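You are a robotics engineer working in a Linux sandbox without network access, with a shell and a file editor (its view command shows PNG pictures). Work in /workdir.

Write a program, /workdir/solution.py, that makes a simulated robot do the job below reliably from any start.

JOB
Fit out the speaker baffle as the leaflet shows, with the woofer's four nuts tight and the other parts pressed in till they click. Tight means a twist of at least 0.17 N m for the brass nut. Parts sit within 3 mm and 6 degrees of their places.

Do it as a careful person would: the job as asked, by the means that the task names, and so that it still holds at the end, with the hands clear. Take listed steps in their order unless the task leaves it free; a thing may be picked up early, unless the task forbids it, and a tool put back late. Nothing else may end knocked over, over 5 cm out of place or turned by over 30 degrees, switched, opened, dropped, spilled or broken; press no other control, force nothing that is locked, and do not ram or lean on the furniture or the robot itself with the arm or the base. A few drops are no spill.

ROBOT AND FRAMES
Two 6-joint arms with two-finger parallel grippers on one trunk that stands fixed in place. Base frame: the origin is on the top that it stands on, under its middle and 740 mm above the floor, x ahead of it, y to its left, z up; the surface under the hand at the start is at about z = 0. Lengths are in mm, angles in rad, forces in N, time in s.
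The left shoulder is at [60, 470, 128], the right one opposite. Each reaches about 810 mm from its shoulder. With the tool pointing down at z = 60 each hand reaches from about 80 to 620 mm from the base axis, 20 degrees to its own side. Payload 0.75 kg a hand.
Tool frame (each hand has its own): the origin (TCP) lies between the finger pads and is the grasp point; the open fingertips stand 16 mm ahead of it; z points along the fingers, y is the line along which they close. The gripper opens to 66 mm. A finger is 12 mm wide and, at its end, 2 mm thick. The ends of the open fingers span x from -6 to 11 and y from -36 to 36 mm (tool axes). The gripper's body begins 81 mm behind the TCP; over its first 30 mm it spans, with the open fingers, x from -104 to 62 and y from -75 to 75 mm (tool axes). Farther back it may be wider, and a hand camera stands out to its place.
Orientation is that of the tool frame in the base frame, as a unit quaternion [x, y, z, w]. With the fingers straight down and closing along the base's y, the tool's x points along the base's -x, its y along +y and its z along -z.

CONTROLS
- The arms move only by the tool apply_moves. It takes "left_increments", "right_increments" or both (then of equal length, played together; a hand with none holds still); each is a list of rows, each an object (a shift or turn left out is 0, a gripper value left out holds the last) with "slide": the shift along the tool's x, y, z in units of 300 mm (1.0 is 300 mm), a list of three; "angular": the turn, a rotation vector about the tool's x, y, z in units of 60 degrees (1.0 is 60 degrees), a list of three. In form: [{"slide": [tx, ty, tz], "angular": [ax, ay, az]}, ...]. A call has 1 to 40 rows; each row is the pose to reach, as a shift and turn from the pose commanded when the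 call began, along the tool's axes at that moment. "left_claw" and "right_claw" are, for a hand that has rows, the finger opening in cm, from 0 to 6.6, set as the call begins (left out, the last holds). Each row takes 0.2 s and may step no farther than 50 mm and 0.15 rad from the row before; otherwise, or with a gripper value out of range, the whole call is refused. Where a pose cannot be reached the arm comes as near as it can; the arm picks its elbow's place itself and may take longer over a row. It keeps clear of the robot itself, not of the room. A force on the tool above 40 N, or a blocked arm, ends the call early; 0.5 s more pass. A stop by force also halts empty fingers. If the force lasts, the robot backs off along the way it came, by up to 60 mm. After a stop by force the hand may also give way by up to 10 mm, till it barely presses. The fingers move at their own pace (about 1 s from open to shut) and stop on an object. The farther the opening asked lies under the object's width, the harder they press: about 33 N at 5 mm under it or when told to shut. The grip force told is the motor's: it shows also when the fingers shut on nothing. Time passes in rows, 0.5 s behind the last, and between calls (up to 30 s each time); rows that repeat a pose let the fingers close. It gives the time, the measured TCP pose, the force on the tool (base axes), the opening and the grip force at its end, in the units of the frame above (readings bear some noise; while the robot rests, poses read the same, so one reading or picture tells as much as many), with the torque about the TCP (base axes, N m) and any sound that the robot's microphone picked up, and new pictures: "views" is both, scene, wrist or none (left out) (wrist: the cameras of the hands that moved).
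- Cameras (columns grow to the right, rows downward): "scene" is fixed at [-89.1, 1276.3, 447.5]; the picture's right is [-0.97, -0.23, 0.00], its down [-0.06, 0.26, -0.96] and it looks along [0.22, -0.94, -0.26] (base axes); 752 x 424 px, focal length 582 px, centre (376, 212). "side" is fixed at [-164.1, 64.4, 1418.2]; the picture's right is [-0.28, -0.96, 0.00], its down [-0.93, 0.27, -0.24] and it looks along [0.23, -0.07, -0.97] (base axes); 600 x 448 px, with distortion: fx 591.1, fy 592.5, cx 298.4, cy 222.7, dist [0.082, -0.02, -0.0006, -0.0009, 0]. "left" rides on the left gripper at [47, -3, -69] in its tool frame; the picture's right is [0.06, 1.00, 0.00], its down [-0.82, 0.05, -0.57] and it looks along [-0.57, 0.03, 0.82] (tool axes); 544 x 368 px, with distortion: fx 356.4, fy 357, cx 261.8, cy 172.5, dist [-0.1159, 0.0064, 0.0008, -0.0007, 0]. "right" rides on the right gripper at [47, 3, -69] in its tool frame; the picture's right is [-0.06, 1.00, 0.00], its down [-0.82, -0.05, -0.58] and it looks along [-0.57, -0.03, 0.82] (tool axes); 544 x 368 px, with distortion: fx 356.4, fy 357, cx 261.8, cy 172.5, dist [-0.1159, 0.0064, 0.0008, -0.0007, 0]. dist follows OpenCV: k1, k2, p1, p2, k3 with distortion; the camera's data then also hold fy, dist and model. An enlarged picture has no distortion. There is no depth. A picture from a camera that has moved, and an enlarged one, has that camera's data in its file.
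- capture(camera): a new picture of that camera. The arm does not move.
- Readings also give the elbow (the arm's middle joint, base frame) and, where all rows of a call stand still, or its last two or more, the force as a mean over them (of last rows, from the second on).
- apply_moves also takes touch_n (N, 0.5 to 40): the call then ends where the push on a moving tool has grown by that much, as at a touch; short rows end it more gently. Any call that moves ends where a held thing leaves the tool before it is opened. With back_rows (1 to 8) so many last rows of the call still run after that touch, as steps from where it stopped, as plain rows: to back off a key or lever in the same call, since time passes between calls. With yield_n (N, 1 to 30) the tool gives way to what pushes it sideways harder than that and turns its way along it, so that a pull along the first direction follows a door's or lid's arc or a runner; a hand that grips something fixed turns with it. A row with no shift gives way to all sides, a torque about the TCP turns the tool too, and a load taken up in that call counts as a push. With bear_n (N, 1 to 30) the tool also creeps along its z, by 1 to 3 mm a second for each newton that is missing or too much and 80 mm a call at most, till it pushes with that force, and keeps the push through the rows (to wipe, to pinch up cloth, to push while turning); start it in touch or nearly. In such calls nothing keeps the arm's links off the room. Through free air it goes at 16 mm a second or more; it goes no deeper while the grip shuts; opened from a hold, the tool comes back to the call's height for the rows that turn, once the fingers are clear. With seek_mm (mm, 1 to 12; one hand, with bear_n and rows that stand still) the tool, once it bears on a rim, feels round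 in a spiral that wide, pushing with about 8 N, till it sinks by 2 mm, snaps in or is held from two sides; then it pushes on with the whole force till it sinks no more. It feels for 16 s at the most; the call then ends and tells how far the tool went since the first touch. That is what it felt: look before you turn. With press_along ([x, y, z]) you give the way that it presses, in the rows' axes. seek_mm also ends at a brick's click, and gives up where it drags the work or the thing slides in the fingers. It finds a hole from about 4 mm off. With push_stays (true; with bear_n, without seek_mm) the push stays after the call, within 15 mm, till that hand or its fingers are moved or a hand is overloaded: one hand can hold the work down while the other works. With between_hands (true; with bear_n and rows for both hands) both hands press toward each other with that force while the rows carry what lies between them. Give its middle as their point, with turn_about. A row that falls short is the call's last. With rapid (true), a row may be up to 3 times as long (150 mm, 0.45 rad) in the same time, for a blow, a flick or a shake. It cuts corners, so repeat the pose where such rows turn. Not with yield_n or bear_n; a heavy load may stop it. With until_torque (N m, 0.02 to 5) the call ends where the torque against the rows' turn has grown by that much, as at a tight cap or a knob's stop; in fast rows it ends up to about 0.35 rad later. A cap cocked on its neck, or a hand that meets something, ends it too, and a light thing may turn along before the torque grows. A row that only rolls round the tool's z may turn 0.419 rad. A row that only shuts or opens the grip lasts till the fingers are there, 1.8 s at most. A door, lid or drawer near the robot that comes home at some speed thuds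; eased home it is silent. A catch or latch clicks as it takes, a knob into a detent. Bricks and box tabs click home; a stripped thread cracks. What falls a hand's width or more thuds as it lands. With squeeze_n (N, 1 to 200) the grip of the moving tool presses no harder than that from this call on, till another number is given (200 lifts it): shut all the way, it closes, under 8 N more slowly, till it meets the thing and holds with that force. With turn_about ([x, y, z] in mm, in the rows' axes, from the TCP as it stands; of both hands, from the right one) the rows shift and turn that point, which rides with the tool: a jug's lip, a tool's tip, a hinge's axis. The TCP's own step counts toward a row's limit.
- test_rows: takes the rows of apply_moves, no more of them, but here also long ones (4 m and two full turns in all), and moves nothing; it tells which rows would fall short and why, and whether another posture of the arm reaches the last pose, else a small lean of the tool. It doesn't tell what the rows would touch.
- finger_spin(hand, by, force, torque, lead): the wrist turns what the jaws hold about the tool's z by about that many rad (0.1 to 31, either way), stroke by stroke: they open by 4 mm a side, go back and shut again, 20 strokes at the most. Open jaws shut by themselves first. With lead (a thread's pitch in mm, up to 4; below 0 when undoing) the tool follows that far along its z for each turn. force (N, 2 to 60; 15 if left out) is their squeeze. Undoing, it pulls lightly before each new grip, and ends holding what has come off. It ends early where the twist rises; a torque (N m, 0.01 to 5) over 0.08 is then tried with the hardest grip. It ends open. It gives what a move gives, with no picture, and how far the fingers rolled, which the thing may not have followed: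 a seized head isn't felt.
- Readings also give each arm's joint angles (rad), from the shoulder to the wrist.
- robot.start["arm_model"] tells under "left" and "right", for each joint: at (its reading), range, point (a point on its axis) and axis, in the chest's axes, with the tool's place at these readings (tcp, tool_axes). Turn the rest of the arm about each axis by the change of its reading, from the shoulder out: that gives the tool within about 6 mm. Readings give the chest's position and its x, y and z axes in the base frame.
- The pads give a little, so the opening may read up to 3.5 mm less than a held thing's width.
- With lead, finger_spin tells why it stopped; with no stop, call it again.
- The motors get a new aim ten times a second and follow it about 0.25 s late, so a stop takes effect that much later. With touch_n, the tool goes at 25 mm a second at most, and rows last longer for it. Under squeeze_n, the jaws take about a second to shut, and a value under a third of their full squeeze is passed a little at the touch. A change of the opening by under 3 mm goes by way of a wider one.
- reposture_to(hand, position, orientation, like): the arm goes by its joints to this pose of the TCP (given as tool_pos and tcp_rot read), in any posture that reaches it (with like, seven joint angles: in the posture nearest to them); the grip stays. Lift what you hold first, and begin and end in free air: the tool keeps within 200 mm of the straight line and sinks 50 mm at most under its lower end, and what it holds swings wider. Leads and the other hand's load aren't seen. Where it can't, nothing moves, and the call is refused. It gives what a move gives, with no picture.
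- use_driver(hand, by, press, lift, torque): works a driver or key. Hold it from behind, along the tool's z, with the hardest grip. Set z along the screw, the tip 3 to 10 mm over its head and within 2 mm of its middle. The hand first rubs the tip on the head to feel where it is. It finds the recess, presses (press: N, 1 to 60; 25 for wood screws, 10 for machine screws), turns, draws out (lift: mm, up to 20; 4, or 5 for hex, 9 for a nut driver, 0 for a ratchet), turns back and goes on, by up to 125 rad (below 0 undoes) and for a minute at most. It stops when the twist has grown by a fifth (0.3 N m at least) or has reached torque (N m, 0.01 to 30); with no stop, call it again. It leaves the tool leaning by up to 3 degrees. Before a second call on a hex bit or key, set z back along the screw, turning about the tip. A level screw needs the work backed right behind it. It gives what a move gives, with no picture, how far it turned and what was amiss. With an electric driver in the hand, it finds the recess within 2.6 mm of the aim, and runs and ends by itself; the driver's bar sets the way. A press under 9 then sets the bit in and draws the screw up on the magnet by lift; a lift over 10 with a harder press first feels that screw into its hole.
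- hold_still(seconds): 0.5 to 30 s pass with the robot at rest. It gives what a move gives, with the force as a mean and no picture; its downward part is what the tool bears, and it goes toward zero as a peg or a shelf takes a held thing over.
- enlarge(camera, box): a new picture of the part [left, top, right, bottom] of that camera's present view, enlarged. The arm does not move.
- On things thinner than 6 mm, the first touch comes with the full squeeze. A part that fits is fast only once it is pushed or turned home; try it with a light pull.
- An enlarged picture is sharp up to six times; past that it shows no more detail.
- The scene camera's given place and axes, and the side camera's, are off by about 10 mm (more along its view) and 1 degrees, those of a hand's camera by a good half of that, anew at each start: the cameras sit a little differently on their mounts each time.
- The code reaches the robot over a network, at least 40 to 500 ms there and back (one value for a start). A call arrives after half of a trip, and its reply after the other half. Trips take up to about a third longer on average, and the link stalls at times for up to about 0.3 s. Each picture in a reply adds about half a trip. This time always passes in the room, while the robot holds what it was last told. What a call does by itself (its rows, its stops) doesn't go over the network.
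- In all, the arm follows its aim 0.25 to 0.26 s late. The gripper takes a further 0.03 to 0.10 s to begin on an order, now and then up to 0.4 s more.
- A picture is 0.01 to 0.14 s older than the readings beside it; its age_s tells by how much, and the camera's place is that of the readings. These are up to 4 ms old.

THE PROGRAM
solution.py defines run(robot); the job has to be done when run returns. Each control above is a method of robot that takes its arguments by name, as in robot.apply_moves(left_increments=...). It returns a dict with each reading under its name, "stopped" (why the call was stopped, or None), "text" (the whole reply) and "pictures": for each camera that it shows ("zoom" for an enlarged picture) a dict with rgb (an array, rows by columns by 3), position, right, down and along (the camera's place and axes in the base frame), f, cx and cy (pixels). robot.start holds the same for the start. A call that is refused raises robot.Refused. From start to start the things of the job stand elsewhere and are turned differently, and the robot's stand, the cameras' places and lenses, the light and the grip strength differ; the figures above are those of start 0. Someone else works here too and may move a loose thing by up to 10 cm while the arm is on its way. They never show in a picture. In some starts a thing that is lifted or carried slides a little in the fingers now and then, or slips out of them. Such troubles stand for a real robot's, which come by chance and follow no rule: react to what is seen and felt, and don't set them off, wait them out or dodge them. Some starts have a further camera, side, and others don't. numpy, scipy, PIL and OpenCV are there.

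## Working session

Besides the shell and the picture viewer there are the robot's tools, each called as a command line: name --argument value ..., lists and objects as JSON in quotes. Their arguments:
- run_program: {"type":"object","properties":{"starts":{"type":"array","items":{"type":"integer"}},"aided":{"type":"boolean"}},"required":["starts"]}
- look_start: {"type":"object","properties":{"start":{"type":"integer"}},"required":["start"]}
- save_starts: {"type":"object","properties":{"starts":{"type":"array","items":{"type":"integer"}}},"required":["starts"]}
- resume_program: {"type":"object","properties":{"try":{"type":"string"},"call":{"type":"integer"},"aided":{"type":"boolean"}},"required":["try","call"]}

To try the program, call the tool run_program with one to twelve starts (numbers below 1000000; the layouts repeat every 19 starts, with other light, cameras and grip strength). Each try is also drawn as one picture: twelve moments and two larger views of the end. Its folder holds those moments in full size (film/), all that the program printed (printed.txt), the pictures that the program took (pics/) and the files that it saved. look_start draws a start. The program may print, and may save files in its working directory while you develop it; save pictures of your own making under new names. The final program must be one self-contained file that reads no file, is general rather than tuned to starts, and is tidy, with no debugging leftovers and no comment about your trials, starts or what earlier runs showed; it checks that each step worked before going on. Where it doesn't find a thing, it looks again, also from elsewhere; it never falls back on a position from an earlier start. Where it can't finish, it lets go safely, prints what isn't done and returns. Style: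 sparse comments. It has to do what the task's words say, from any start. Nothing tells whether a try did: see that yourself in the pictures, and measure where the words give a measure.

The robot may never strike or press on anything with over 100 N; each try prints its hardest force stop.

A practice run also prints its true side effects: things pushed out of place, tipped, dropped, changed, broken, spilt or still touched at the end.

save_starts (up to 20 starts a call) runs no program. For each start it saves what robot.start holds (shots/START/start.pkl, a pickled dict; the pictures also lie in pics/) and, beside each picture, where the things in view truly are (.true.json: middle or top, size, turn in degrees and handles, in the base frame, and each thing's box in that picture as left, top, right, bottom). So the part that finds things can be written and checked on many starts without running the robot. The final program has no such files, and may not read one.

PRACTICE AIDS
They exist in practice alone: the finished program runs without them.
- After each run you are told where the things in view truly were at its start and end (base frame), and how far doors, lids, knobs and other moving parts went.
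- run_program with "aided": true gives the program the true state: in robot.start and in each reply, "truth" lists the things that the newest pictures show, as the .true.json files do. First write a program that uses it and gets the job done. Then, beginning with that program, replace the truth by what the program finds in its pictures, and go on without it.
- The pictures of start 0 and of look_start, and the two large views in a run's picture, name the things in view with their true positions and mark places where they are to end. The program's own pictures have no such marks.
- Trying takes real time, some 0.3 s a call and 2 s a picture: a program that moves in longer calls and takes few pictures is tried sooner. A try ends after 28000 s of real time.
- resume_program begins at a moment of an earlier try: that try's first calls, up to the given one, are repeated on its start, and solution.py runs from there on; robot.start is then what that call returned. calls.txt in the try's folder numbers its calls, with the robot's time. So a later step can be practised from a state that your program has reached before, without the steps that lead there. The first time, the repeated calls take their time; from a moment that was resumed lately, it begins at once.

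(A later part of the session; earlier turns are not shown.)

```bash
cd /workdir && cat src/e_kinds.py src/f_arm.py
```

```text
BOARD_TOP, PANEL, STUD, PLATE = 9.0, 24.0, 16.0, 11.0
CORNERS = [(-53, -53), (53, 53), (53, -53), (-53, 53)]
LETTERING = [
    [(-13.1, -2.7), (-13.1, 2.7)], [(-11.4, -1.5), (-11.4, 1.5)], [(-8.6, -1.5), (-8.6, 1.5)],
    [(-7.1, 2.7), (-5.7, -2.7), (-4.4, 2.5), (-3.1, -2.7), (-1.7, 2.7)],
    [(2.9, 2.7), (1.2, -1), (4.7, -1)], [(3.8, 0.7), (3.8, -2.7)],
    [(6.1, -2.7), (6.1, 2.5), (8.5, 2.5)], [(8, 0), (9.1, -2.7)], [(10.1, 2.5), (13.1, 2.5), (11.3, -2.7)]]
# Mixes of log red, green and blue in which a part stands out from the bench.
BRASS, COPPER, BLUE, GREEN = (0.3, 0.7, -1), (1.6, -1.3, -0.3), (-1, 0, 1), (-1, 1.3, -0.3)
DARK, GREY, LIGHT = (-0.33, -0.33, -0.33), (-0.13, -0.13, -0.13), (0.9, 0.7, 0)


class Kind:
    """A sort of thing. Grips are (turn, width) of the jaws about its axis, tips is how high over its foot
    the fingertips stop, rests are the tilts at which it may lie, period is its turn of symmetry (None if round)."""

    def __init__(self, name, shape, grips=(), tips=0, tint=None, rests=(0,), period=None, rough=None):
        self.name, self.shape, self.tips, self.tint, self.rests, self.period = name, shape, tips, tint, rests, period
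        self.grips = [(turn, grips) for turn in range(0, 360, 15)] if np.isscalar(grips) else grips
        self.height = max([rod[4] for rod in shape.rods] + [block[5] for block in shape.blocks])
        self.radius = np.hypot(*shape.points[:, :2].T).max()
        self.size = max(self.radius, self.height / 2)
        self.alone, self.rough = [(shape, Pose())], rough or shape


def lathe(*rods):
    shape = Shape()
    for rod in rods:
        shape.rod(*rod, pitch=1.5)
    return shape


def baffle_shape():
    shape = Shape().block((160, 95), 0, PANEL)
    for r, at in ((52, (-82, 0)), (17.2, (42, 60)), (21.7, (34, -12))):
        shape.ring(r, PANEL, at, 2)
    for x, y in CORNERS:
        shape.rod(2.5, PANEL, PANEL + STUD, (x - 82, y), (), 1).ring(1.7, PANEL + STUD, (x - 82, y), 0.7)
    return shape


def woofer_shape():
    shape = Shape().block((62, 62), 0, 3, pitch=2).ring(52, 3, pitch=2)
    for at in CORNERS:
        shape.ring(3.3, 3, at, 1.5)
    shape.rod(27.3, 36, 53, pitch=2).rod(24.8, 53, 58, rims=(1,), pitch=2)
    shape.rods += [(0, 0, 46, 3, 10), (0, 0, 38, 10, 20), (0, 0, 29, 20, 35)]
    return shape


def crossover_shape():
    shape = Shape().block((27, 87), 0, PLATE, pitch=2)
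    shape.rod(4.9, PLATE, 26, (0, 63.5), (1,), 1.5).rod(3.4, PLATE, 22, (0, 17.9), (1,), 1.5)
    for y, r in ((-19, 11.1), (-48, 8.2)):
        shape.rod(r + 3, PLATE, 18.1, (0, y), (1,), 2).ring(r, 18.1, (0, y), 2)
    return shape.block((23, 8.9), PLATE, 15.8, (0, -75.1), (1,), 2).frame((20.1, 6.2), 15.8, (0, -75.1), 2)


def coil_shape(r, height, bore):
    shape = lathe((r, 0, 2), (r - 1.2, 2, height - 2), (r, height - 2, height))
    return shape.ring(bore, height, pitch=1).ring(bore, 0, pitch=1)


def capacitor_shape(r, height):
    return lathe((r, 0, 9.2), (r, 9.2, height - 0.8)).ring(r - 2.1, height, pitch=1.5)


def nut_shape():
    shape = Shape().rod(7.6, 0, 5.6, pitch=1).rod(10.85, 6.8, 16.2, rims=(0,), pitch=1).rod(10.33, 16.2, 17, rims=(1,), pitch=1)
    return shape.ring(2.85, 17, pitch=0.7).ring(3.88, 0, pitch=0.7)


def port_shape():
    return lathe((17, 0, 13.7), (20, 13.7, 16.7), (17, 16.7, 66)).ring(14.5, 66, pitch=1.5).ring(14.5, 0, pitch=1.5)


def tweeter_shape():
    return lathe((21.5, 0, 9.9), (26, 9.9, 12.8), (18.3, 12.8, 27.8), (16.9, 27.8, 31))


def resistor_shape():
    shape = Shape().block((20, 6), 0, 15, pitch=1.5)
    for stroke in LETTERING:
        for a, b in zip(stroke, stroke[1:]):
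            side = np.cross(unit(vec(*b, 0) - vec(*a, 0)), UP) * 0.4
            shape.line(vec(*a, 15) + side, vec(*b, 15) + side, 2.5).line(vec(*a, 15) - side, vec(*b, 15) - side, 2.5)
    return shape


def leaflet_shape():
    shape = Shape().line((-210, 0, 0), (210, 0, 0), 5)
    shape.blocks.append((-210, 0, -60, 210, 150, 300))
    return shape.line((-210, 0, 0), (-210, 0, 100)).line((210, 0, 0), (210, 0, 100))


LEAFLET = Kind('leaflet', leaflet_shape())
BOARD = Kind('board', Shape().block((380, 125), 0, BOARD_TOP, pitch=6))
BAFFLE = Kind('baffle', baffle_shape())
WOOFER = Kind('woofer', woofer_shape(), 54.6, 37, DARK, (0,), math.pi / 2)
NUT = Kind('brass nut', nut_shape(), 21.6, 5, BRASS, (0, 90, 180))
PORT = Kind('port tube', port_shape(), 34, 22, GREY, (0, 93, 180))
TWEETER = Kind('tweeter', tweeter_shape(), 36.6, 16, GREY, (0, 180))
CROSSOVER = Kind('crossover board', crossover_shape(), [(90, 54), (270, 54)], 3, GREEN, (0,), 2 * math.pi)
LARGE_COIL = Kind('large coil', coil_shape(21, 22, 5.1), 42, 4, COPPER, (0, 90))
SMALL_COIL = Kind('small coil', coil_shape(15, 18, 3.65), 30, 4, COPPER, (0, 90))
RESISTOR = Kind('resistor', resistor_shape(), [(0, 12), (180, 12), (90, 40), (270, 40)], 7, LIGHT,
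                (0, 90, 180), math.pi, Shape().block((20, 6), 0, 15, pitch=1.5))
SMALL_CAPACITOR = Kind('small capacitor', capacitor_shape(8, 26), 16, 10, BRASS, (0, 90, 180))
LARGE_CAPACITOR = Kind('large capacitor', capacitor_shape(11, 34), 22, 11, BLUE, (0, 90, 180))

# What carries a part, its place on that, and how far above the place it meets its hole, post or stud.
Slot = namedtuple('Slot', 'kind carrier place travel')
STEPS = [
    Slot(WOOFER, BAFFLE, flat(-82, 0, PANEL), STUD),
    *[Slot(NUT, BAFFLE, flat(x - 82, y, PANEL + 7), STUD - 7) for x, y in CORNERS],
    Slot(PORT, BAFFLE, flat(42, 60, PANEL - 13.7), 13.7),
    Slot(TWEETER, BAFFLE, flat(34, -12, PANEL - 9.9), 9.9),
    Slot(CROSSOVER, BAFFLE, flat(120, 0, PANEL), 9),
    Slot(LARGE_COIL, CROSSOVER, flat(0, 63.5, PLATE), 15),
    Slot(SMALL_COIL, CROSSOVER, flat(0, 17.9, PLATE), 11),
    Slot(RESISTOR, CROSSOVER, flat(0, -75.1, PLATE), 4.8),
    Slot(SMALL_CAPACITOR, CROSSOVER, flat(0, -48, PLATE), 7.1),
    Slot(LARGE_CAPACITOR, CROSSOVER, flat(0, -19, PLATE), 7.1),
]


class Thing:
    """A part on the bench; seat is its pose on the baffle once it is fitted."""

    def __init__(self, kind, pose):
        self.kind, self.pose, self.seat = kind, pose, None

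    @property
    def middle(self):
        return self.pose @ (UP * self.kind.height / 2)

    def bounds(self, margin):
        points = self.pose @ self.kind.shape.points
        return np.array(list(itertools.product(*zip(points.min(0) - margin, points.max(0) + margin))))


TIP, OPEN = 15.7, 66.0
DOWN = np.diag([-1.0, 1.0, -1.0])
HOUSING = [(x, y, z) for x, z in ((-106, -95), (-118, -118), (-85, -105), (-60, -112), (-85, -140)) for y in (-24, 0, 24)]
BODY = np.array(HOUSING + [(x, y, z) for x, z in ((50, -72), (62, -85), (50, -98)) for y in (-12, 12)]
                + [(x, y, z) for x in (-35, 0, 28) for y in (-75, -40, 0, 40, 75) for z in (-81, -105)], float)


class Setback(Exception):
    """A step went wrong and is to be tried anew."""


def aim(yaw, lean=0.0):
    """A tool orientation: a lean above zero lifts the camera's side."""
    return spin(UP * yaw) @ DOWN @ spin(EY * lean)


def finger_points(opening, side, depths, margin=0.0):
    return np.array([(x, side * y, TIP + margin - d) for d in depths
                     for x in (-1 - 0.37 * d - margin, 3, 8.8 + 0.2 * d + margin)
                     for y in (opening / 2 + 0.06 * d - margin, opening / 2 + 1.9 + 0.44 * d + margin)])


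@functools.cache
def gripper_points(opening):
    depths = (0, 4, 9, 15, 22, 30, 40, 52, 65)
    return np.vstack([finger_points(opening, -1, depths), finger_points(opening, 1, depths), BODY])


def finger_shape(opening):
    shape = Shape()
    for side in (-1, 1):
        y = opening / 2 - 0.1
        near, far, outer = vec(8.8, y, TIP), vec(-1, y, TIP), vec(8.8, y + 1.9, TIP)
        for a, b in ((near, far), (far, far + vec(-13, 3.5, -35)), (outer, outer + vec(4.4, 9.7, -22))):
            shape.line((a + (b - a) * 0.1) * (1, side, 1), (a + (b - a) * 0.9) * (1, side, 1), 1.2)
    return shape


class Arm:
    """Moves one arm by its true, calibrated tool pose."""

    SLACK = vec(3.2, 14, 8, 2.2, 4.5, 3.2) * 1e-3
    STIFFNESS = vec(100, 130, 150, 30, 40, 10) * 1e3
    # Errors: base shift (3), joint offsets (6), sag of elbow and wrist, camera shift (3) and turn (3).
    TYPICAL = np.r_[np.zeros(9), 0.1 * DEG, 0.15 * DEG, np.zeros(6)]
    SPREAD = np.r_[1, 1, 1.5, vec(1, 0.5, 0.6, 2, 2, 2.5, 0.08, 0.25) * DEG, 5, 5, 6, np.full(3, 0.4 * DEG)]

    def __init__(self, robot, side):
        self.robot, self.side = robot, side
        self.linkage = Linkage(robot.start['arm_model'][side], vec(*robot.start['chest position']))
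        self.errors, self.prior, self.trust = self.TYPICAL.copy(), self.TYPICAL.copy(), np.diag(self.SPREAD ** -2)
        self.lag, self.load, self.held, self.clicks = np.zeros(6), None, None, 0
        self.read(robot.start)
        self.lens = picture = robot.start['pictures'][side]
        axes = Rotation.from_matrix(np.column_stack([picture['right'], picture['down'], picture['along']]))
        self.mount = self.linkage.forward(self.q).inv() @ Pose(axes.as_matrix(), picture['position'])

    def read(self, reply):
        self.q = np.array(reply[self.side + '_joint angles'])[Linkage.JOINTS] * self.linkage.signs
        finer = self.linkage.inverse(Pose(self.linkage.forward(self.q).R, reply[self.side + '_tool_pos']))
        if finer is not None and np.abs(finer - self.q).max() < 0.01:
            self.q = finer
        self.opening = reply[self.side + '_grip_width']

    def bend(self, q, errors):
        elbow, wrist, axes, tool = self.linkage.links(q)
        hand = (wrist + tool.p) / 2
        moments = [np.cross(0.4 * (wrist - elbow) + hand - elbow, -UP), np.cross(hand - wrist, -UP)]
        torques = 9.81e-3 * vec(0, 0, moments[0] @ axes[2], moments[1] @ axes[3], moments[1] @ axes[4], 0)
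        return errors[3:9] + torques * errors[[9, 9, 9, 10, 10, 10]]

    def tool_at(self, q, errors=None):
        errors = self.errors if errors is None else errors
        return self.linkage.forward(q + self.bend(q, errors)).shifted(errors[:3])

    def camera_at(self, q, errors=None):
        errors = self.errors if errors is None else errors
        return self.tool_at(q, errors) @ self.mount.nudged(errors[11:])

    @property
    def tool(self):
        return self.tool_at(self.q)

    @property
    def eye(self):
        return self.mount.nudged(self.errors[11:])

    def solve(self, tool, margin=0.0):
        q = self.linkage.inverse(tool.shifted(-self.errors[:3]), margin)
        return None if q is None else q - self.bend(q, self.errors)

    def reaches(self, tool):
        """Whether the arm gets there with some play left, and clear of itself."""
        tool = tool.shifted(-self.errors[:3])
        q = self.linkage.inverse(tool, 0.1)
        if q is None or q[4] < 0.25 or q[2] - self.linkage.crank < 0.25 or abs(q[3]) > 1.5:
            return False
        elbow, wrist, _, _ = self.linkage.links(q)
        points = tool @ BODY
        for a, b in ((self.linkage.shoulder, elbow), (elbow, wrist)):
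            nearest = a + np.outer(np.clip((points - a) @ (b - a) / norm(b - a) ** 2, 0, 1), b - a)
            if np.linalg.norm(points - nearest, axis=1).min() < 55:
                return False
        return True

    def call(self, control, **args):
        try:
            reply = getattr(self.robot, control)(**args)
        except self.robot.Refused as refusal:
            raise Setback(str(refusal)) from None
        heard = reply.get('heard') or ''
        self.clicks += heard.count('snap') - heard.count('pop')
        return reply

    def rows(self, poses, claw=None, turn=0.145, **args):
        """Moves through poses given from the commanded one, in steps that the robot takes."""
        rows = []
        for a, b in zip([Pose()] + poses, poses):
            step = b.minus(a)
            n = math.ceil(max(norm(step[:3]) / 48, norm(step[3:]) / turn, 1))
            rows += [a.nudged(step * i / n) for i in range(1, n + 1)]
        args[self.side + '_increments'] = [{'slide': (row.p / 300).tolist(), 'angular': (rotvec_of(row.R) / (60 * DEG)).tolist()}
                                           for row in rows]
        if claw is not None:
            args[self.side + '_claw'] = min(claw, OPEN) / 10
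        reply = self.call('apply_moves', **args)
        self.read(reply)
        return reply

    def command(self, aims, **args):
        """Sends joint aims; lag is how far the last one lies beyond the readings."""
        back = self.linkage.forward(self.q + self.lag).inv()
        reply = self.rows([back @ self.linkage.forward(q) for q in aims], **args)
        self.lag = aims[-1] - self.q
        if reply['stopped'] or 'out of reach' in reply['text'] or 'bear_n' in args:
            self.lag = np.zeros(6)
        return reply

    def play(self, path, rest=0, touching=False, **args):
        """Runs through joint readings, leading each joint by its dead band."""
        start, q, lag, aims = self.q, self.q, np.clip(self.lag, -self.SLACK, self.SLACK), []
        for goal in path:
            moves = np.abs(goal - q) > 0.0008
            lag, q = np.where(moves, np.sign(goal - q) * self.SLACK, lag), np.where(moves, goal, q)
            aims.append(q + lag)
        reply = self.command(aims + aims[-1:] * rest, **args)
        if reply['stopped']:
            raise Setback('the %s hand was stopped' % self.side)
        if 'out of reach' in reply['text']:
            if norm(self.tool.p - self.tool_at(q).p) > 4:
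                raise Setback('the %s hand fell short' % self.side)
        elif not touching:
            self.lag = np.where(np.abs(self.q - start) > 0.0025, lag, np.clip(self.lag, -self.SLACK, self.SLACK))

    def joints(self, tool):
        q = self.solve(tool)
        if q is None:
            raise Setback('the %s hand cannot reach there' % self.side)
        return q

    def route(self, start, goal, stride):
        """Joint readings along a straight line."""
        step = goal.minus(start)
        n = math.ceil(max(norm(step[:3]) / stride, norm(step[3:]) / 0.1, 1))
        return [self.joints(start.nudged(step * i / n)) for i in range(1, n + 1)]

    def follow(self, path, rest=1, **args):
        steps = []
        for a, b in zip([self.q] + path, path):
            step = self.linkage.forward(b).minus(self.linkage.forward(a))
            n = math.ceil(max(norm(step[:3]) / 40, norm(step[3:]) / 0.125, 1))
            steps += [a + (b - a) * i / n for i in range(1, n + 1)]
        for i in range(0, len(steps), 32):
            self.play(steps[i:i + 32], rest if i + 32 >= len(steps) else 0, **args)

    def line(self, goal, stride=20, **args):
        self.follow(self.route(self.tool, goal, stride), **args)

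    def settle(self, goal, within=1.2, upright=0.5):
        """Corrects the pose till it is near the goal, and tells how near."""
        for tries_left in range(4, -1, -1):
            miss = goal.minus(self.tool)
            gap = norm(miss[:3] * (1, 1, upright))
            if not tries_left or (gap < within and norm(miss[3:]) < 0.012):
                return gap
            self.line(goal, 8)

    def bulk(self):
        """Points of the gripper and its load, in the tool's frame."""
        points = gripper_points(OPEN)
        return np.vstack([points, self.held @ self.load.kind.shape.points[::3]]) if self.load else points

    def lowest(self, tool):
        return (tool @ self.bulk())[:, 2].min()

    def raised(self, tool, level):
        """The pose lifted to clear that level, and drawn in as far as the reach asks."""
        tool = tool.shifted(UP * max(0, level - self.lowest(tool)))
        inward = unit((self.linkage.shoulder - tool.p) * (1, 1, 0))
        for pull in range(0, 120, 5):
            q = self.solve(tool.shifted(inward * pull))
            if q is not None and q[2] - self.linkage.crank > 0.15:
                return tool.shifted(inward * pull)
        return tool

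    def crossing(self, goal, level):
        """Joint readings on the way up to that level, across, and down to the goal."""
        start = self.tool
        a, b = self.raised(start, level), self.raised(goal, level)
        qa, qb = self.joints(a), self.joints(b)
        way = [self.tool_at(qa + (qb - qa) * s) for s in np.linspace(0, 1, 11)]
        n = math.ceil(10 * max(max(norm(v.p - u.p) / 38, norm(v.minus(u)[3:]) / 0.12, 0.1) for u, v in zip(way, way[1:])))
        across = []
        for s in np.arange(1, n + 1) / n:
            q = qa + (qb - qa) * s
            higher = self.solve(self.raised(self.tool_at(q), level))
            across.append(q if higher is None else higher)
        return (self.route(start, a, 25) if a.p[2] > start.p[2] + 1 else [], across,
                self.route(b, goal, 22) if b.p[2] > goal.p[2] + 1 else [])

    def roll(self, to, stride, wait, **args):
        """Turns the last joint alone; tells whether the call was stopped."""
        start = self.q + self.lag
        by = to - start[5]
        n = math.ceil(abs(by) / stride)
        reply = self.rows([Pose()] * wait + [Pose(spin(UP * by * i / n)) for i in range(1, n + 1)], turn=0.415, **args)
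        self.lag = np.zeros(6) if reply['stopped'] else np.r_[start[:5], to] - self.q
        return reply['stopped'] or ''

    def push(self, force, **args):
        """Strains the joints so that the tool bears straight down with about that force."""
        elbow, wrist, axes, tool = self.linkage.links(self.q + self.bend(self.q, self.errors))
        pivots = np.array([self.linkage.shoulder] * 2 + [elbow] + [wrist] * 3)
        strain = (np.cross(tool.p - pivots, -UP * force) * axes).sum(1) / self.STIFFNESS
        return self.command([self.q + strain + np.clip(strain * 2, -self.SLACK, self.SLACK)] * (3 if force else 1), **args)

    def feel_in(self):
        down = -UP @ self.linkage.forward(self.q).R
        self.command([self.q + self.lag] * 5, bear_n=9, seek_mm=4, press_along=down.tolist())

    def grip(self, opening):
        self.command([self.q + self.lag], claw=opening)

    def view(self, picture, q=None, opening=None):
        q = self.q if q is None else q
        view = View(picture, self.camera_at(q))
        for side in (-1, 1):
            view.cover(self.tool_at(q) @ finger_points(opening or self.opening, side, np.arange(0, 65, 8), 0.8))
        trace(self, view, q)
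        return view

    def picture(self):
        return self.call('capture', camera=self.side)['pictures'][self.side]

    def look(self, points=None):
        """A new picture, enlarged to the given points."""
        if points is not None:
            whole = View(self.lens, self.camera_at(self.q))
            pixels = np.clip(whole.pixels(points), 0, whole.size)
            size = whole.size * np.clip((np.ptp(pixels, axis=0) / whole.size).max(), 0.2, 1)
            if size[0] < 0.7 * whole.size[0]:
                corner = np.clip((pixels.min(0) + pixels.max(0) - size) / 2, 0, whole.size - size)
                reply = self.call('enlarge', camera=self.side, box=np.r_[corner, corner + size].round().astype(int).tolist())
                return self.view(reply['pictures']['zoom'])
        return self.view(self.picture())

    def viewpoint(self, point, R, distance, rise=6 * DEG):
        """The tool pose from which the camera sees the point a little above the fingers."""
        return Pose(R, point - R @ (self.eye @ (vec(0, -math.sin(rise), math.cos(rise)) * distance)))

    def find_fingers(self, pictures):
        """Tells from the open fingers' outline how the camera sits."""
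        view = View(dict(self.lens, rgb=np.mean([p['rgb'] for p in pictures], axis=0)), self.mount)
        shape = finger_shape(OPEN)
        shade = cv2.GaussianBlur(np.log(view.rgb.max(2).astype(np.float32) + 8), (0, 0), 2)
        shifts = np.array(list(itertools.product(np.arange(-15, 16, 1.5), np.arange(-12, 13, 1.5), np.arange(-18, 19, 2))))
        pixels = view.pixels(shape.points)
        across = (view.pixels(shape.points + shape.tangents) - pixels)[:, ::-1] * (1, -1)
        middles = view.pixels(vec(3, 36, TIP - 10) * np.c_[np.ones(len(pixels)), np.sign(shape.points[:, 1]), np.ones(len(pixels))])
        across *= 4 * np.sign(((pixels - middles) * across).sum(1, keepdims=True)) / np.linalg.norm(across, axis=1, keepdims=True)
        pixels = view.pixels(shape.points + shifts[:, None])
        contrast = np.clip(view.sample(shade, pixels + across) - view.sample(shade, pixels - across), -1, 0.7).mean(1)
        trust = trust_of(self.SPREAD[11:14], self.SPREAD[14:] / DEG)
        fit = view.fit([(shape, Pose())], Pose(p=shifts[contrast.argmax()]), (8, 5, 3, 3), trust, prior=Pose())
        lever = np.eye(6)
        lever[:3, 3:] = np.cross(self.mount.p, np.eye(3)).T
        self.prior[11:] = self.errors[11:] = (fit.pose.inv() @ self.mount).minus(self.mount)
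        self.trust[11:, 11:] = trust + lever.T @ np.linalg.inv(np.linalg.inv(fit.info + trust) + np.linalg.inv(trust_of(0.4, 0.3))) @ lever


Sight = namedtuple('Sight', 'arm q seen weight')


def sight_of(arm, q, view, fit):
    """A measure of the baffle's pose relative to the camera, for the calibration."""
    spread = np.linalg.inv(fit.info + trust_of(50, 20)) * 2 + np.linalg.inv(trust_of(0.5, 0.1))
    return Sight(arm, q, view.pose.inv() @ fit.pose, np.linalg.cholesky(np.linalg.inv(spread)).T)


def calibrate(arms, sights, guess):
    """Finds the arms' errors from sights of the resting baffle; gives its pose and the mean misfit."""
    roots = [np.linalg.cholesky(arm.trust).T for arm in arms]

    def misfit(x):
        errors = dict(zip(arms, x[3:].reshape(len(arms), -1)))
        place = flat(x[0], x[1], BOARD_TOP, x[2])
        return np.concatenate([root @ (errors[arm] - arm.prior) for arm, root in zip(arms, roots)]
                              + [s.weight @ (s.arm.camera_at(s.q, errors[s.arm]) @ s.seen).minus(place) for s in sights])

    x = np.concatenate([guess.p[:2], [guess.yaw]] + [arm.errors for arm in arms])
    scale = np.concatenate([[5, 5, 0.02]] + [Arm.SPREAD] * len(arms))
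    for loss in ('linear', 'soft_l1'):
        x = optimize.least_squares(misfit, x, x_scale=scale, loss=loss, f_scale=2, max_nfev=12).x
    for arm, errors in zip(arms, x[3:].reshape(len(arms), -1)):
        arm.errors = errors
    return flat(x[0], x[1], BOARD_TOP, x[2]), np.abs(misfit(x)).mean()
```

```bash
cd /workdir && cat src/g_bench.py src/h_plan.py src/i_hands.py
```

```text
COMPASS = np.array([(math.cos(a), math.sin(a), 0) for a in np.arange(12) * math.pi / 6] + [(0, 0, 0)])


def attitudes(kind, fineness=5):
    """The orientations in which a part comes to rest."""
    step = min(15 * DEG, fineness / kind.size)
    for tilt in kind.rests:
        turns = [0] if tilt % 180 == 0 and not kind.period else np.arange(0, math.pi / 2 if kind is WOOFER else 2 * math.pi, step)
        yield from (spin(UP * turn) @ spin(EX * tilt * DEG) for turn in turns)


def resting(kind, R, x, y, ground):
    """The pose with that orientation whose middle lies over x, y."""
    middle = R[:, 2] * kind.height / 2
    return Pose(R, (x - middle[0], y - middle[1], ground - (kind.shape.points @ R[2]).min()))


def untwisted(kind, pose):
    """The same pose of a round part, with its y axis level."""
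    if kind.period:
        return pose
    return Pose(spin(UP * math.atan2(pose.axis[1], pose.axis[0])) @ spin(EY * pose.tilt), pose.p)


class Bench:
    """What is known of the things on the bench."""

    def __init__(self, arms):
        self.parts, self.board, self.baffle, self.leaflet = [], None, None, None
        self.fixtures, self.guards, self.tubs = Shape().rod(55, 0, 400, (-10, 0)), Shape(), Shape()
        for arm in arms:
            self.fixtures.rod(100, 0, 9, arm.linkage.shoulder[:2]).rod(65, 0, 170, arm.linkage.shoulder[:2])
            self.guards.rod(116, -50, 85, arm.linkage.shoulder[:2])
        for x in (-493, 493):
            self.tubs.block((92, 168), 0, 84, (x, 205)).block((80, 115), 84, 165, (x, 235))

    @property
    def things(self):
        return self.parts + [thing for thing in (self.baffle, self.board) if thing]

    @property
    def fitted(self):
        return [part for part in self.parts if part.seat]

    @property
    def assembly(self):
        return BAFFLE.alone + [(part.kind.shape, part.seat) for part in self.fitted if part.kind is not NUT]

    def loose(self, kind):
        return [part for part in self.parts if part.kind is kind and not part.seat]

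    def carrier(self, slot):
        return next(thing for thing in self.fitted + [self.baffle] if thing.kind is slot.carrier)

    def move_baffle(self, pose):
        self.baffle.pose = pose
        for part in self.fitted:
            part.pose = pose @ part.seat

    def around(self, point, reach, skip=()):
        return [thing for thing in self.things
                if thing not in skip and norm((thing.middle - point)[:2]) < thing.kind.radius + reach]

    def screens(self, point, skip):
        return [(thing.kind.shape, thing.pose) for thing in self.around(point, 200, [self.board, *skip])]

    def ground(self, point):
        """The height of the surface under a point."""
        plates = [(part, BOARD_TOP + PANEL) for part in self.fitted if part.kind in (WOOFER, CROSSOVER)]
        for thing, foot in plates + [(self.baffle, BOARD_TOP), (self.board, 0.0)]:
            box = thing.kind.shape.blocks[0]
            if (np.abs(thing.pose.inv() @ point)[:2] < box[3:5]).all():
                return foot + box[5]
        return 0.0

    def grounds(self, point, reach):
        return {self.ground(point + step * reach) for step in COMPASS}

    def lay_board(self, pose):
        """Until it is seen, the leaflet is taken to stand close behind the board."""
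        self.board = Thing(BOARD, pose)
        self.leaflet = Thing(LEAFLET, pose @ Pose(spin(EX * -30 * DEG), (0, 150, 2)))

    def leeway(self, points):
        """Each point's gap from the walls, the tubs and the leaflet."""
        if not self.board:
            return np.min([570 - np.abs(points[:, 1]), 430 + 0.57 * points[:, 2] - points[:, 0], points[:, 2] - 150], axis=0)
        local = self.board.pose.inv() @ points
        return np.min([750 - np.abs(local[:, 0]), self.tubs.distance(local),
                       LEAFLET.shape.distance(self.leaflet.pose.inv() @ points) - 3], axis=0)

    def room(self, points, skip=None):
        """The least gap between these points and anything else."""
        gaps = [points[:, 2].min(), self.fixtures.distance(points).min(), self.leeway(points).min()]
        for thing in self.around(points[0], 170, [skip]):
            gaps.append(thing.kind.shape.distance(thing.pose.inv() @ points).min())
        return min(gaps)

    def pinch(self, tool):
        """How far the gripper reaches into the space that the robot keeps free around its bases."""
        return -self.guards.distance(tool @ gripper_points(OPEN)).min()

    def clearance(self, arm, tool, opening=OPEN, skip=None):
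        """The room that the hand has in that pose; below zero where it cannot be there."""
        if not arm.reaches(tool) or self.leeway(arm.linkage.links(arm.solve(tool))[0][None])[0] < 10:
            return -1
        return self.room(tool @ gripper_points(min(opening, OPEN)), skip)

    def holds(self, points):
        """At which of these places a part may lie."""
        points = points * (1, 1, 0) + UP * 12
        x, y, _ = (self.board.pose.inv() @ points).T
        return (np.abs(x) < 600) & (y < 290) & (points[:, 0] > -40) & (self.leeway(points) > 4) & (self.fixtures.distance(points) > 8)

    def area(self, cell):
        grid = self.board.pose @ np.array(list(itertools.product(np.arange(-560, 561, cell), np.arange(-360, 241, cell), [12.0])))
        return grid[self.holds(grid)]

    def spots(self, thing):
        """Free, flat places where a part can be set down."""
        size = thing.kind.size
        for x, y, _ in self.area(20):
            grounds = self.grounds(vec(x, y, 0), size + 12)
            if grounds in ({0.0}, {BOARD_TOP}) and x > 90:
                spot = vec(x, y, min(grounds))
                if self.room(spot + COMPASS * (size + 25) + UP * 12, thing) > 2:
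                    yield spot


Pick = namedtuple('Pick', 'cost arm grasp width lean')
Plan = namedtuple('Plan', 'cost arm grasp width goal final')


class Planner:
    """Chooses the arm and grasp for a part, and whether it goes straight to its slot or is first set down."""

    LEANS = (0, -12, 12, -24, 24, -40, 40, -50, 50, -65, 65, -90, 90, -128, 128, -140, 140, 180)

    def __init__(self, bench, arms):
        self.bench, self.arms, self.failed = bench, arms, []

    def effort(self, arm, tool, opening, skip):
        """How awkward that pose of the tool is."""
        if tool.axis[2] > -0.45 or (room := self.bench.clearance(arm, tool, opening, skip)) < 0.5:
            return math.inf
        pinch = self.bench.pinch(tool)
        if pinch > 14 or self.bench.clearance(arm, tool.shifted(UP * 15 - tool.axis * 35), opening, skip) < 0.5:
            return math.inf
        q, leeway = arm.solve(tool), self.bench.leeway(tool @ gripper_points(min(opening, OPEN))).min()
        repeats = sum(norm(tool.minus(other) * (1, 1, 1, 60, 60, 60)) < 25 for other in self.failed)
        return (3 / min(room, 8) + max(pinch, 0) / 3 + max(20 - leeway, 0) / 15 + 1.5 * repeats
                + 0.2 * abs(q[5]) + 0.3 * abs(q[3]) + 0.45 / (q[2] - arm.linkage.crank) ** 2)

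    def grasp(self, part, turn, lean):
        """The tool's pose in the part's frame."""
        kind, R = part.kind, aim(turn * DEG, lean * DEG)
        if abs(lean) <= 24:
            bite = min(kind.height - kind.tips - abs(lean) * 0.1, 24) / 2
            return Pose(R, UP * (kind.tips + abs(lean) * 0.1 + bite) - R @ vec(2, 0, TIP - bite))
        grasp = Pose(R, UP * (kind.height * 1.2 + kind.tips) / 2.2 - R @ vec(3, 0, TIP - min(kind.height * 0.35, 9)))
        lowest = (part.pose @ grasp @ finger_points(0, 1, [0]))[:, 2].min()
        return grasp.shifted(part.pose.R[2] * max(0, part.bounds(0)[:, 2].min() + 2 - lowest))

    def picks(self, part):
        """The best pick of each family that leads to the same choice of placings."""
        best = {}
        for (turn, width), lean in itertools.product(part.kind.grips, self.LEANS):
            grasp = self.grasp(part, turn, lean)
            tool = part.pose @ grasp
            if abs(tool.R[2, 1]) > (0.55 if abs(lean) <= 24 else 0.12) or (width == 12 and abs(lean) > 12):
                continue
            for arm in self.arms:
                cost = self.effort(arm, tool, width + 14, part) + min(abs(lean), 36) / 15 + (width == 40) + abs(tool.R[2, 1])
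                family = arm, lean, round(turn % ((part.kind.period or DEG) / DEG))
                if cost < best.get(family, (math.inf,))[0]:
                    best[family] = Pick(cost, arm, grasp, width, lean)
        return sorted(best.values(), key=lambda pick: pick.cost)

    def placing(self, pick, part, goals, frame=None):
        """The best of these goals for a part held so; they are final if they are given in a carrier's frame."""
        efforts = [self.effort(pick.arm, (frame or Pose()) @ goal @ pick.grasp, pick.width + 10, part) for goal in goals]
        return Plan(pick.cost + min(efforts), pick.arm, pick.grasp, pick.width, goals[np.argmin(efforts)], frame is not None)

    def fitting(self, pick, part, slot):
        turns = np.arange(0, 2 * math.pi - 0.01, part.kind.period or 15 * DEG)
        return self.placing(pick, part, [slot.place @ flat(0, 0, 0, turn) for turn in turns], self.bench.carrier(slot).pose)

    def direct(self, part, slot, picks):
        plans = [self.fitting(pick, part, slot) for pick in picks if abs(pick.lean) <= (12 if part.kind is NUT else 24)]
        return min((plan for plan in plans if plan.cost < math.inf), key=lambda plan: plan.cost, default=None)

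    def plan(self, part, slot):
        picks = self.picks(part)
        direct = self.direct(part, slot, picks)
        if direct and direct.cost < 4.5:
            return direct
        ease = {arm: min(self.fitting(Pick(abs(lean) / 15, arm, self.grasp(part, turn, lean), width, lean), part, slot).cost
                         for turn, width in part.kind.grips[:2] for lean in ((0,) if part.kind is NUT else (0, -12, 12)))
                for arm in self.arms}
        finisher = min(ease, key=ease.get)
        relay = self.relay(part, picks, finisher, self.bench.carrier(slot).pose @ slot.place.p)
        if direct and (not relay or direct.cost < relay.cost + ease[finisher]):
            return direct
        if not relay:
            raise Setback('there is no way to grasp the %s' % part.kind.name)
        return relay

    def relay(self, part, picks, finisher, target):
        """Stands the part up, or else lays it down, within reach of the arm that is to fit it."""
        kind = part.kind

        def span(arm, spot):
            return norm((spot - arm.linkage.shoulder)[:2])

        spots = [spot for spot in self.bench.spots(part) if 220 < span(finisher, spot) < 540]
        spots.sort(key=lambda spot: norm(spot - part.middle) + 0.7 * norm(spot - target) + 2 * max(0, spot[0] - target[0] + 60)
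                   + 3 * max(0, span(finisher, spot) - 480))
        for standing in (True, False):
            plans = []
            for pick in [pick for pick in picks if (abs(pick.lean) <= 50) == standing][:4]:
                tipped = np.eye(3) if standing else spin(pick.grasp.R[:, 1] * -np.sign(pick.lean) * math.pi / 2)
                for rank, spot in enumerate([spot for spot in spots if 200 < span(pick.arm, spot) < 550][:120:8]):
                    goals = [resting(kind, spin(UP * yaw) @ tipped, *spot) for yaw in np.arange(12) * 30 * DEG]
                    goals = [goal for goal in goals if standing or self.raisable(pick.arm, part, goal)]
                    if goals:
                        plan = self.placing(pick, part, goals)
                        plans.append(plan._replace(cost=plan.cost + 0.1 * rank))
                        if plan.cost < pick.cost + 1.4:
                            break
            if plans and min(plan.cost for plan in plans) < math.inf:
                return min(plans, key=lambda plan: plan.cost)
        return None

    def raisable(self, arm, part, pose):
        """Whether a part laid down like this can be stood up from there."""
        laid = Thing(part.kind, untwisted(part.kind, pose))
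        tools = [(laid.pose @ self.grasp(laid, turn, -50), width) for turn, width in part.kind.grips]
        return any(abs(tool.R[2, 1]) < 0.12 and self.effort(arm, tool, width + 14, part) < 3.5 for tool, width in tools)

    def touch(self, part, grasp, opening, step):
        """The arm and pose for the tool that work best on a fitted part, turned about its axis by any number of steps."""
        tools = [part.pose @ flat(0, 0, 0, turn) @ grasp for turn in np.arange(0, 2 * math.pi - 0.01, step)]
        choices = [(self.effort(arm, tool, opening, part), arm, tool) for arm in self.arms for tool in tools]
        cost, arm, tool = min(choices, key=lambda choice: choice[0])
        if cost == math.inf:
            raise Setback('the %s is out of reach' % part.kind.name)
        return arm, tool


Shot = namedtuple('Shot', 'arm q picture')


class Hands:
    """Brings one hand at a time over the bench, to work or to look."""

    def __init__(self, arms, bench):
        self.arms, self.bench, self.out = arms, bench, list(arms)

    def travel(self, arm, goal, **args):
        """Goes there at the lowest level that has room."""
        step = goal.minus(arm.tool)
        if norm(step[:2]) < 25 and norm(step[3:]) < 0.2:
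            return arm.line(goal, rest=2, **args)
        best, path = -math.inf, None
        for level in range(85 if self.bench.parts else 165, 246, 40):
            with contextlib.suppress(Setback):
                up, across, down = arm.crossing(goal, level)
                room = min(self.bench.room(arm.tool_at(q) @ arm.bulk(), arm.load) for q in across)
                if room > best + 2:
                    best, path = room, up + across + down
            if best > 14:
                break
        if best < 0:
            raise Setback('the %s hand has no way there' % arm.side)
        arm.follow(path, rest=2, **args)

    def park(self, arm):
        self.travel(arm, Pose(aim(0, 20 * DEG), arm.linkage.shoulder * (1, 0.93, 0) + (210, 0, 250)), claw=OPEN)
        self.out.remove(arm)

    def go(self, arm, goal, **args):
        for other in [other for other in self.out if other is not arm]:
            self.park(other)
        self.out = [arm]
        self.travel(arm, goal, **args)

    def shoot(self, arm, tools):
        """Takes a picture from each pose, the nearest first."""
        tools, shots = list(tools), []
        while tools:
            tool = min(tools, key=lambda tool: np.abs((arm.solve(tool) - arm.q) * (1.5, 1, 1, 1, 1, 1)).max())
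            tools.remove(tool)
            with contextlib.suppress(Setback):
                self.go(arm, tool, claw=OPEN)
                shots.append(Shot(arm, arm.q, arm.picture()))
        return shots

    def stations(self, arm, heights):
        """Poses from which the hand's camera looks down on the bench."""
        for heading, radius, roll, lean, z in itertools.product(
                np.arange(-135, 136, 15) * DEG, range(140, 541, 80), (0, 90, -90, 150, -150), (10, 28), heights):
            R = aim(heading + roll * DEG, lean * DEG)
            eye = arm.linkage.shoulder * (1, 1, 0) + (radius * math.cos(heading), radius * math.sin(heading), z)
            tool = Pose(R, eye - R @ arm.eye.p)
            if eye[0] > 60 and self.bench.clearance(arm, tool) > 25:
                yield tool

    def coverage(self, points, times, heights):
        """For each arm, poses that together show each point so many times."""
        choices, seen, ease = [], [], []
        for arm in self.arms:
            view = arm.view(arm.lens, opening=OPEN)
            view.blind = cv2.dilate(view.blind, np.ones((41, 41)))
            for tool in self.stations(arm, heights):
                view.pose = tool @ arm.eye
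                rays = view.pose.p - points
                choices.append((arm, tool))
                seen.append(view.sees(view.pixels(points), 22) & (np.hypot(*rays[:, :2].T) < 0.8 * rays[:, 2]))
                ease.append(1 / (1 + 0.25 * abs(arm.solve(tool)[5])))
        seen, ease, need = np.array(seen, np.float32), np.array(ease), np.full(len(points), float(times))
        chosen = {arm: [] for arm in self.arms}
        while (gain := seen @ need ** 2 * ease).max() > 0.012 * len(points):
            arm, tool = choices[gain.argmax()]
            chosen[arm].append(tool)
            need = np.maximum(need - seen[gain.argmax()], 0)
            ease *= [other is not arm or norm(pose.minus(tool) * (1, 1, 1, 60, 60, 60)) > 70 for other, pose in choices]
        return chosen

    def circle(self, arm, point):
        """Four poses that show the point from postures as unlike as can be."""
        tools = [arm.viewpoint(point, aim(yaw * DEG, lean * DEG), distance)
                 for yaw, lean, distance in itertools.product(range(0, 360, 30), (-25, -5, 15, 35), (240, 320, 400))]
        postures = [(tool, arm.solve(tool)) for tool in tools if arm.lowest(tool) > 125 and self.bench.clearance(arm, tool) > 30]
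        postures = sorted([p for p in postures if abs(p[1][5]) < 2.2], key=lambda p: norm(p[0].p - point))[:60]
        chosen = sorted(postures, key=lambda p: norm(p[1] - arm.q))[:1]
        for _ in range(3 if chosen else 0):
            chosen.append(max(postures, key=lambda p: min(norm((p[1] - q) * (2, 2, 2, 1, 1, 0.5)) for _, q in chosen)))
        return [tool for tool, _ in chosen]

    def outlook(self, arm, thing, like=None, slant=20 * DEG):
        """The best pose for a close look at a part; like is the orientation to keep near."""
        distance = 125 + 1.5 * thing.kind.size
        choices = [aim(yaw * DEG, lean * DEG) for yaw, lean in itertools.product(range(-180, 180, 20), range(-36, 37, 12))]
        found = []
        for R, far in itertools.product(choices + ([] if like is None else [like]), (0, 70)):
            tool = arm.viewpoint(thing.middle, R, distance + far, 12 * DEG)
            steep = angle_between(tool @ arm.eye.p - thing.middle, UP)
            if steep < 50 * DEG and arm.reaches(tool):
                turn = abs(arm.solve(tool)[5]) * 0.2 if like is None else norm(rotvec_of(R @ like.T)) * 0.5
                found.append((abs(steep - slant) + turn + far / 100, tool))
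        tools = (tool for _, tool in sorted(found, key=lambda f: f[0]))
        return next((tool for tool in tools if self.bench.clearance(arm, tool) > 12 and self.bench.pinch(tool) < -8), None)
```

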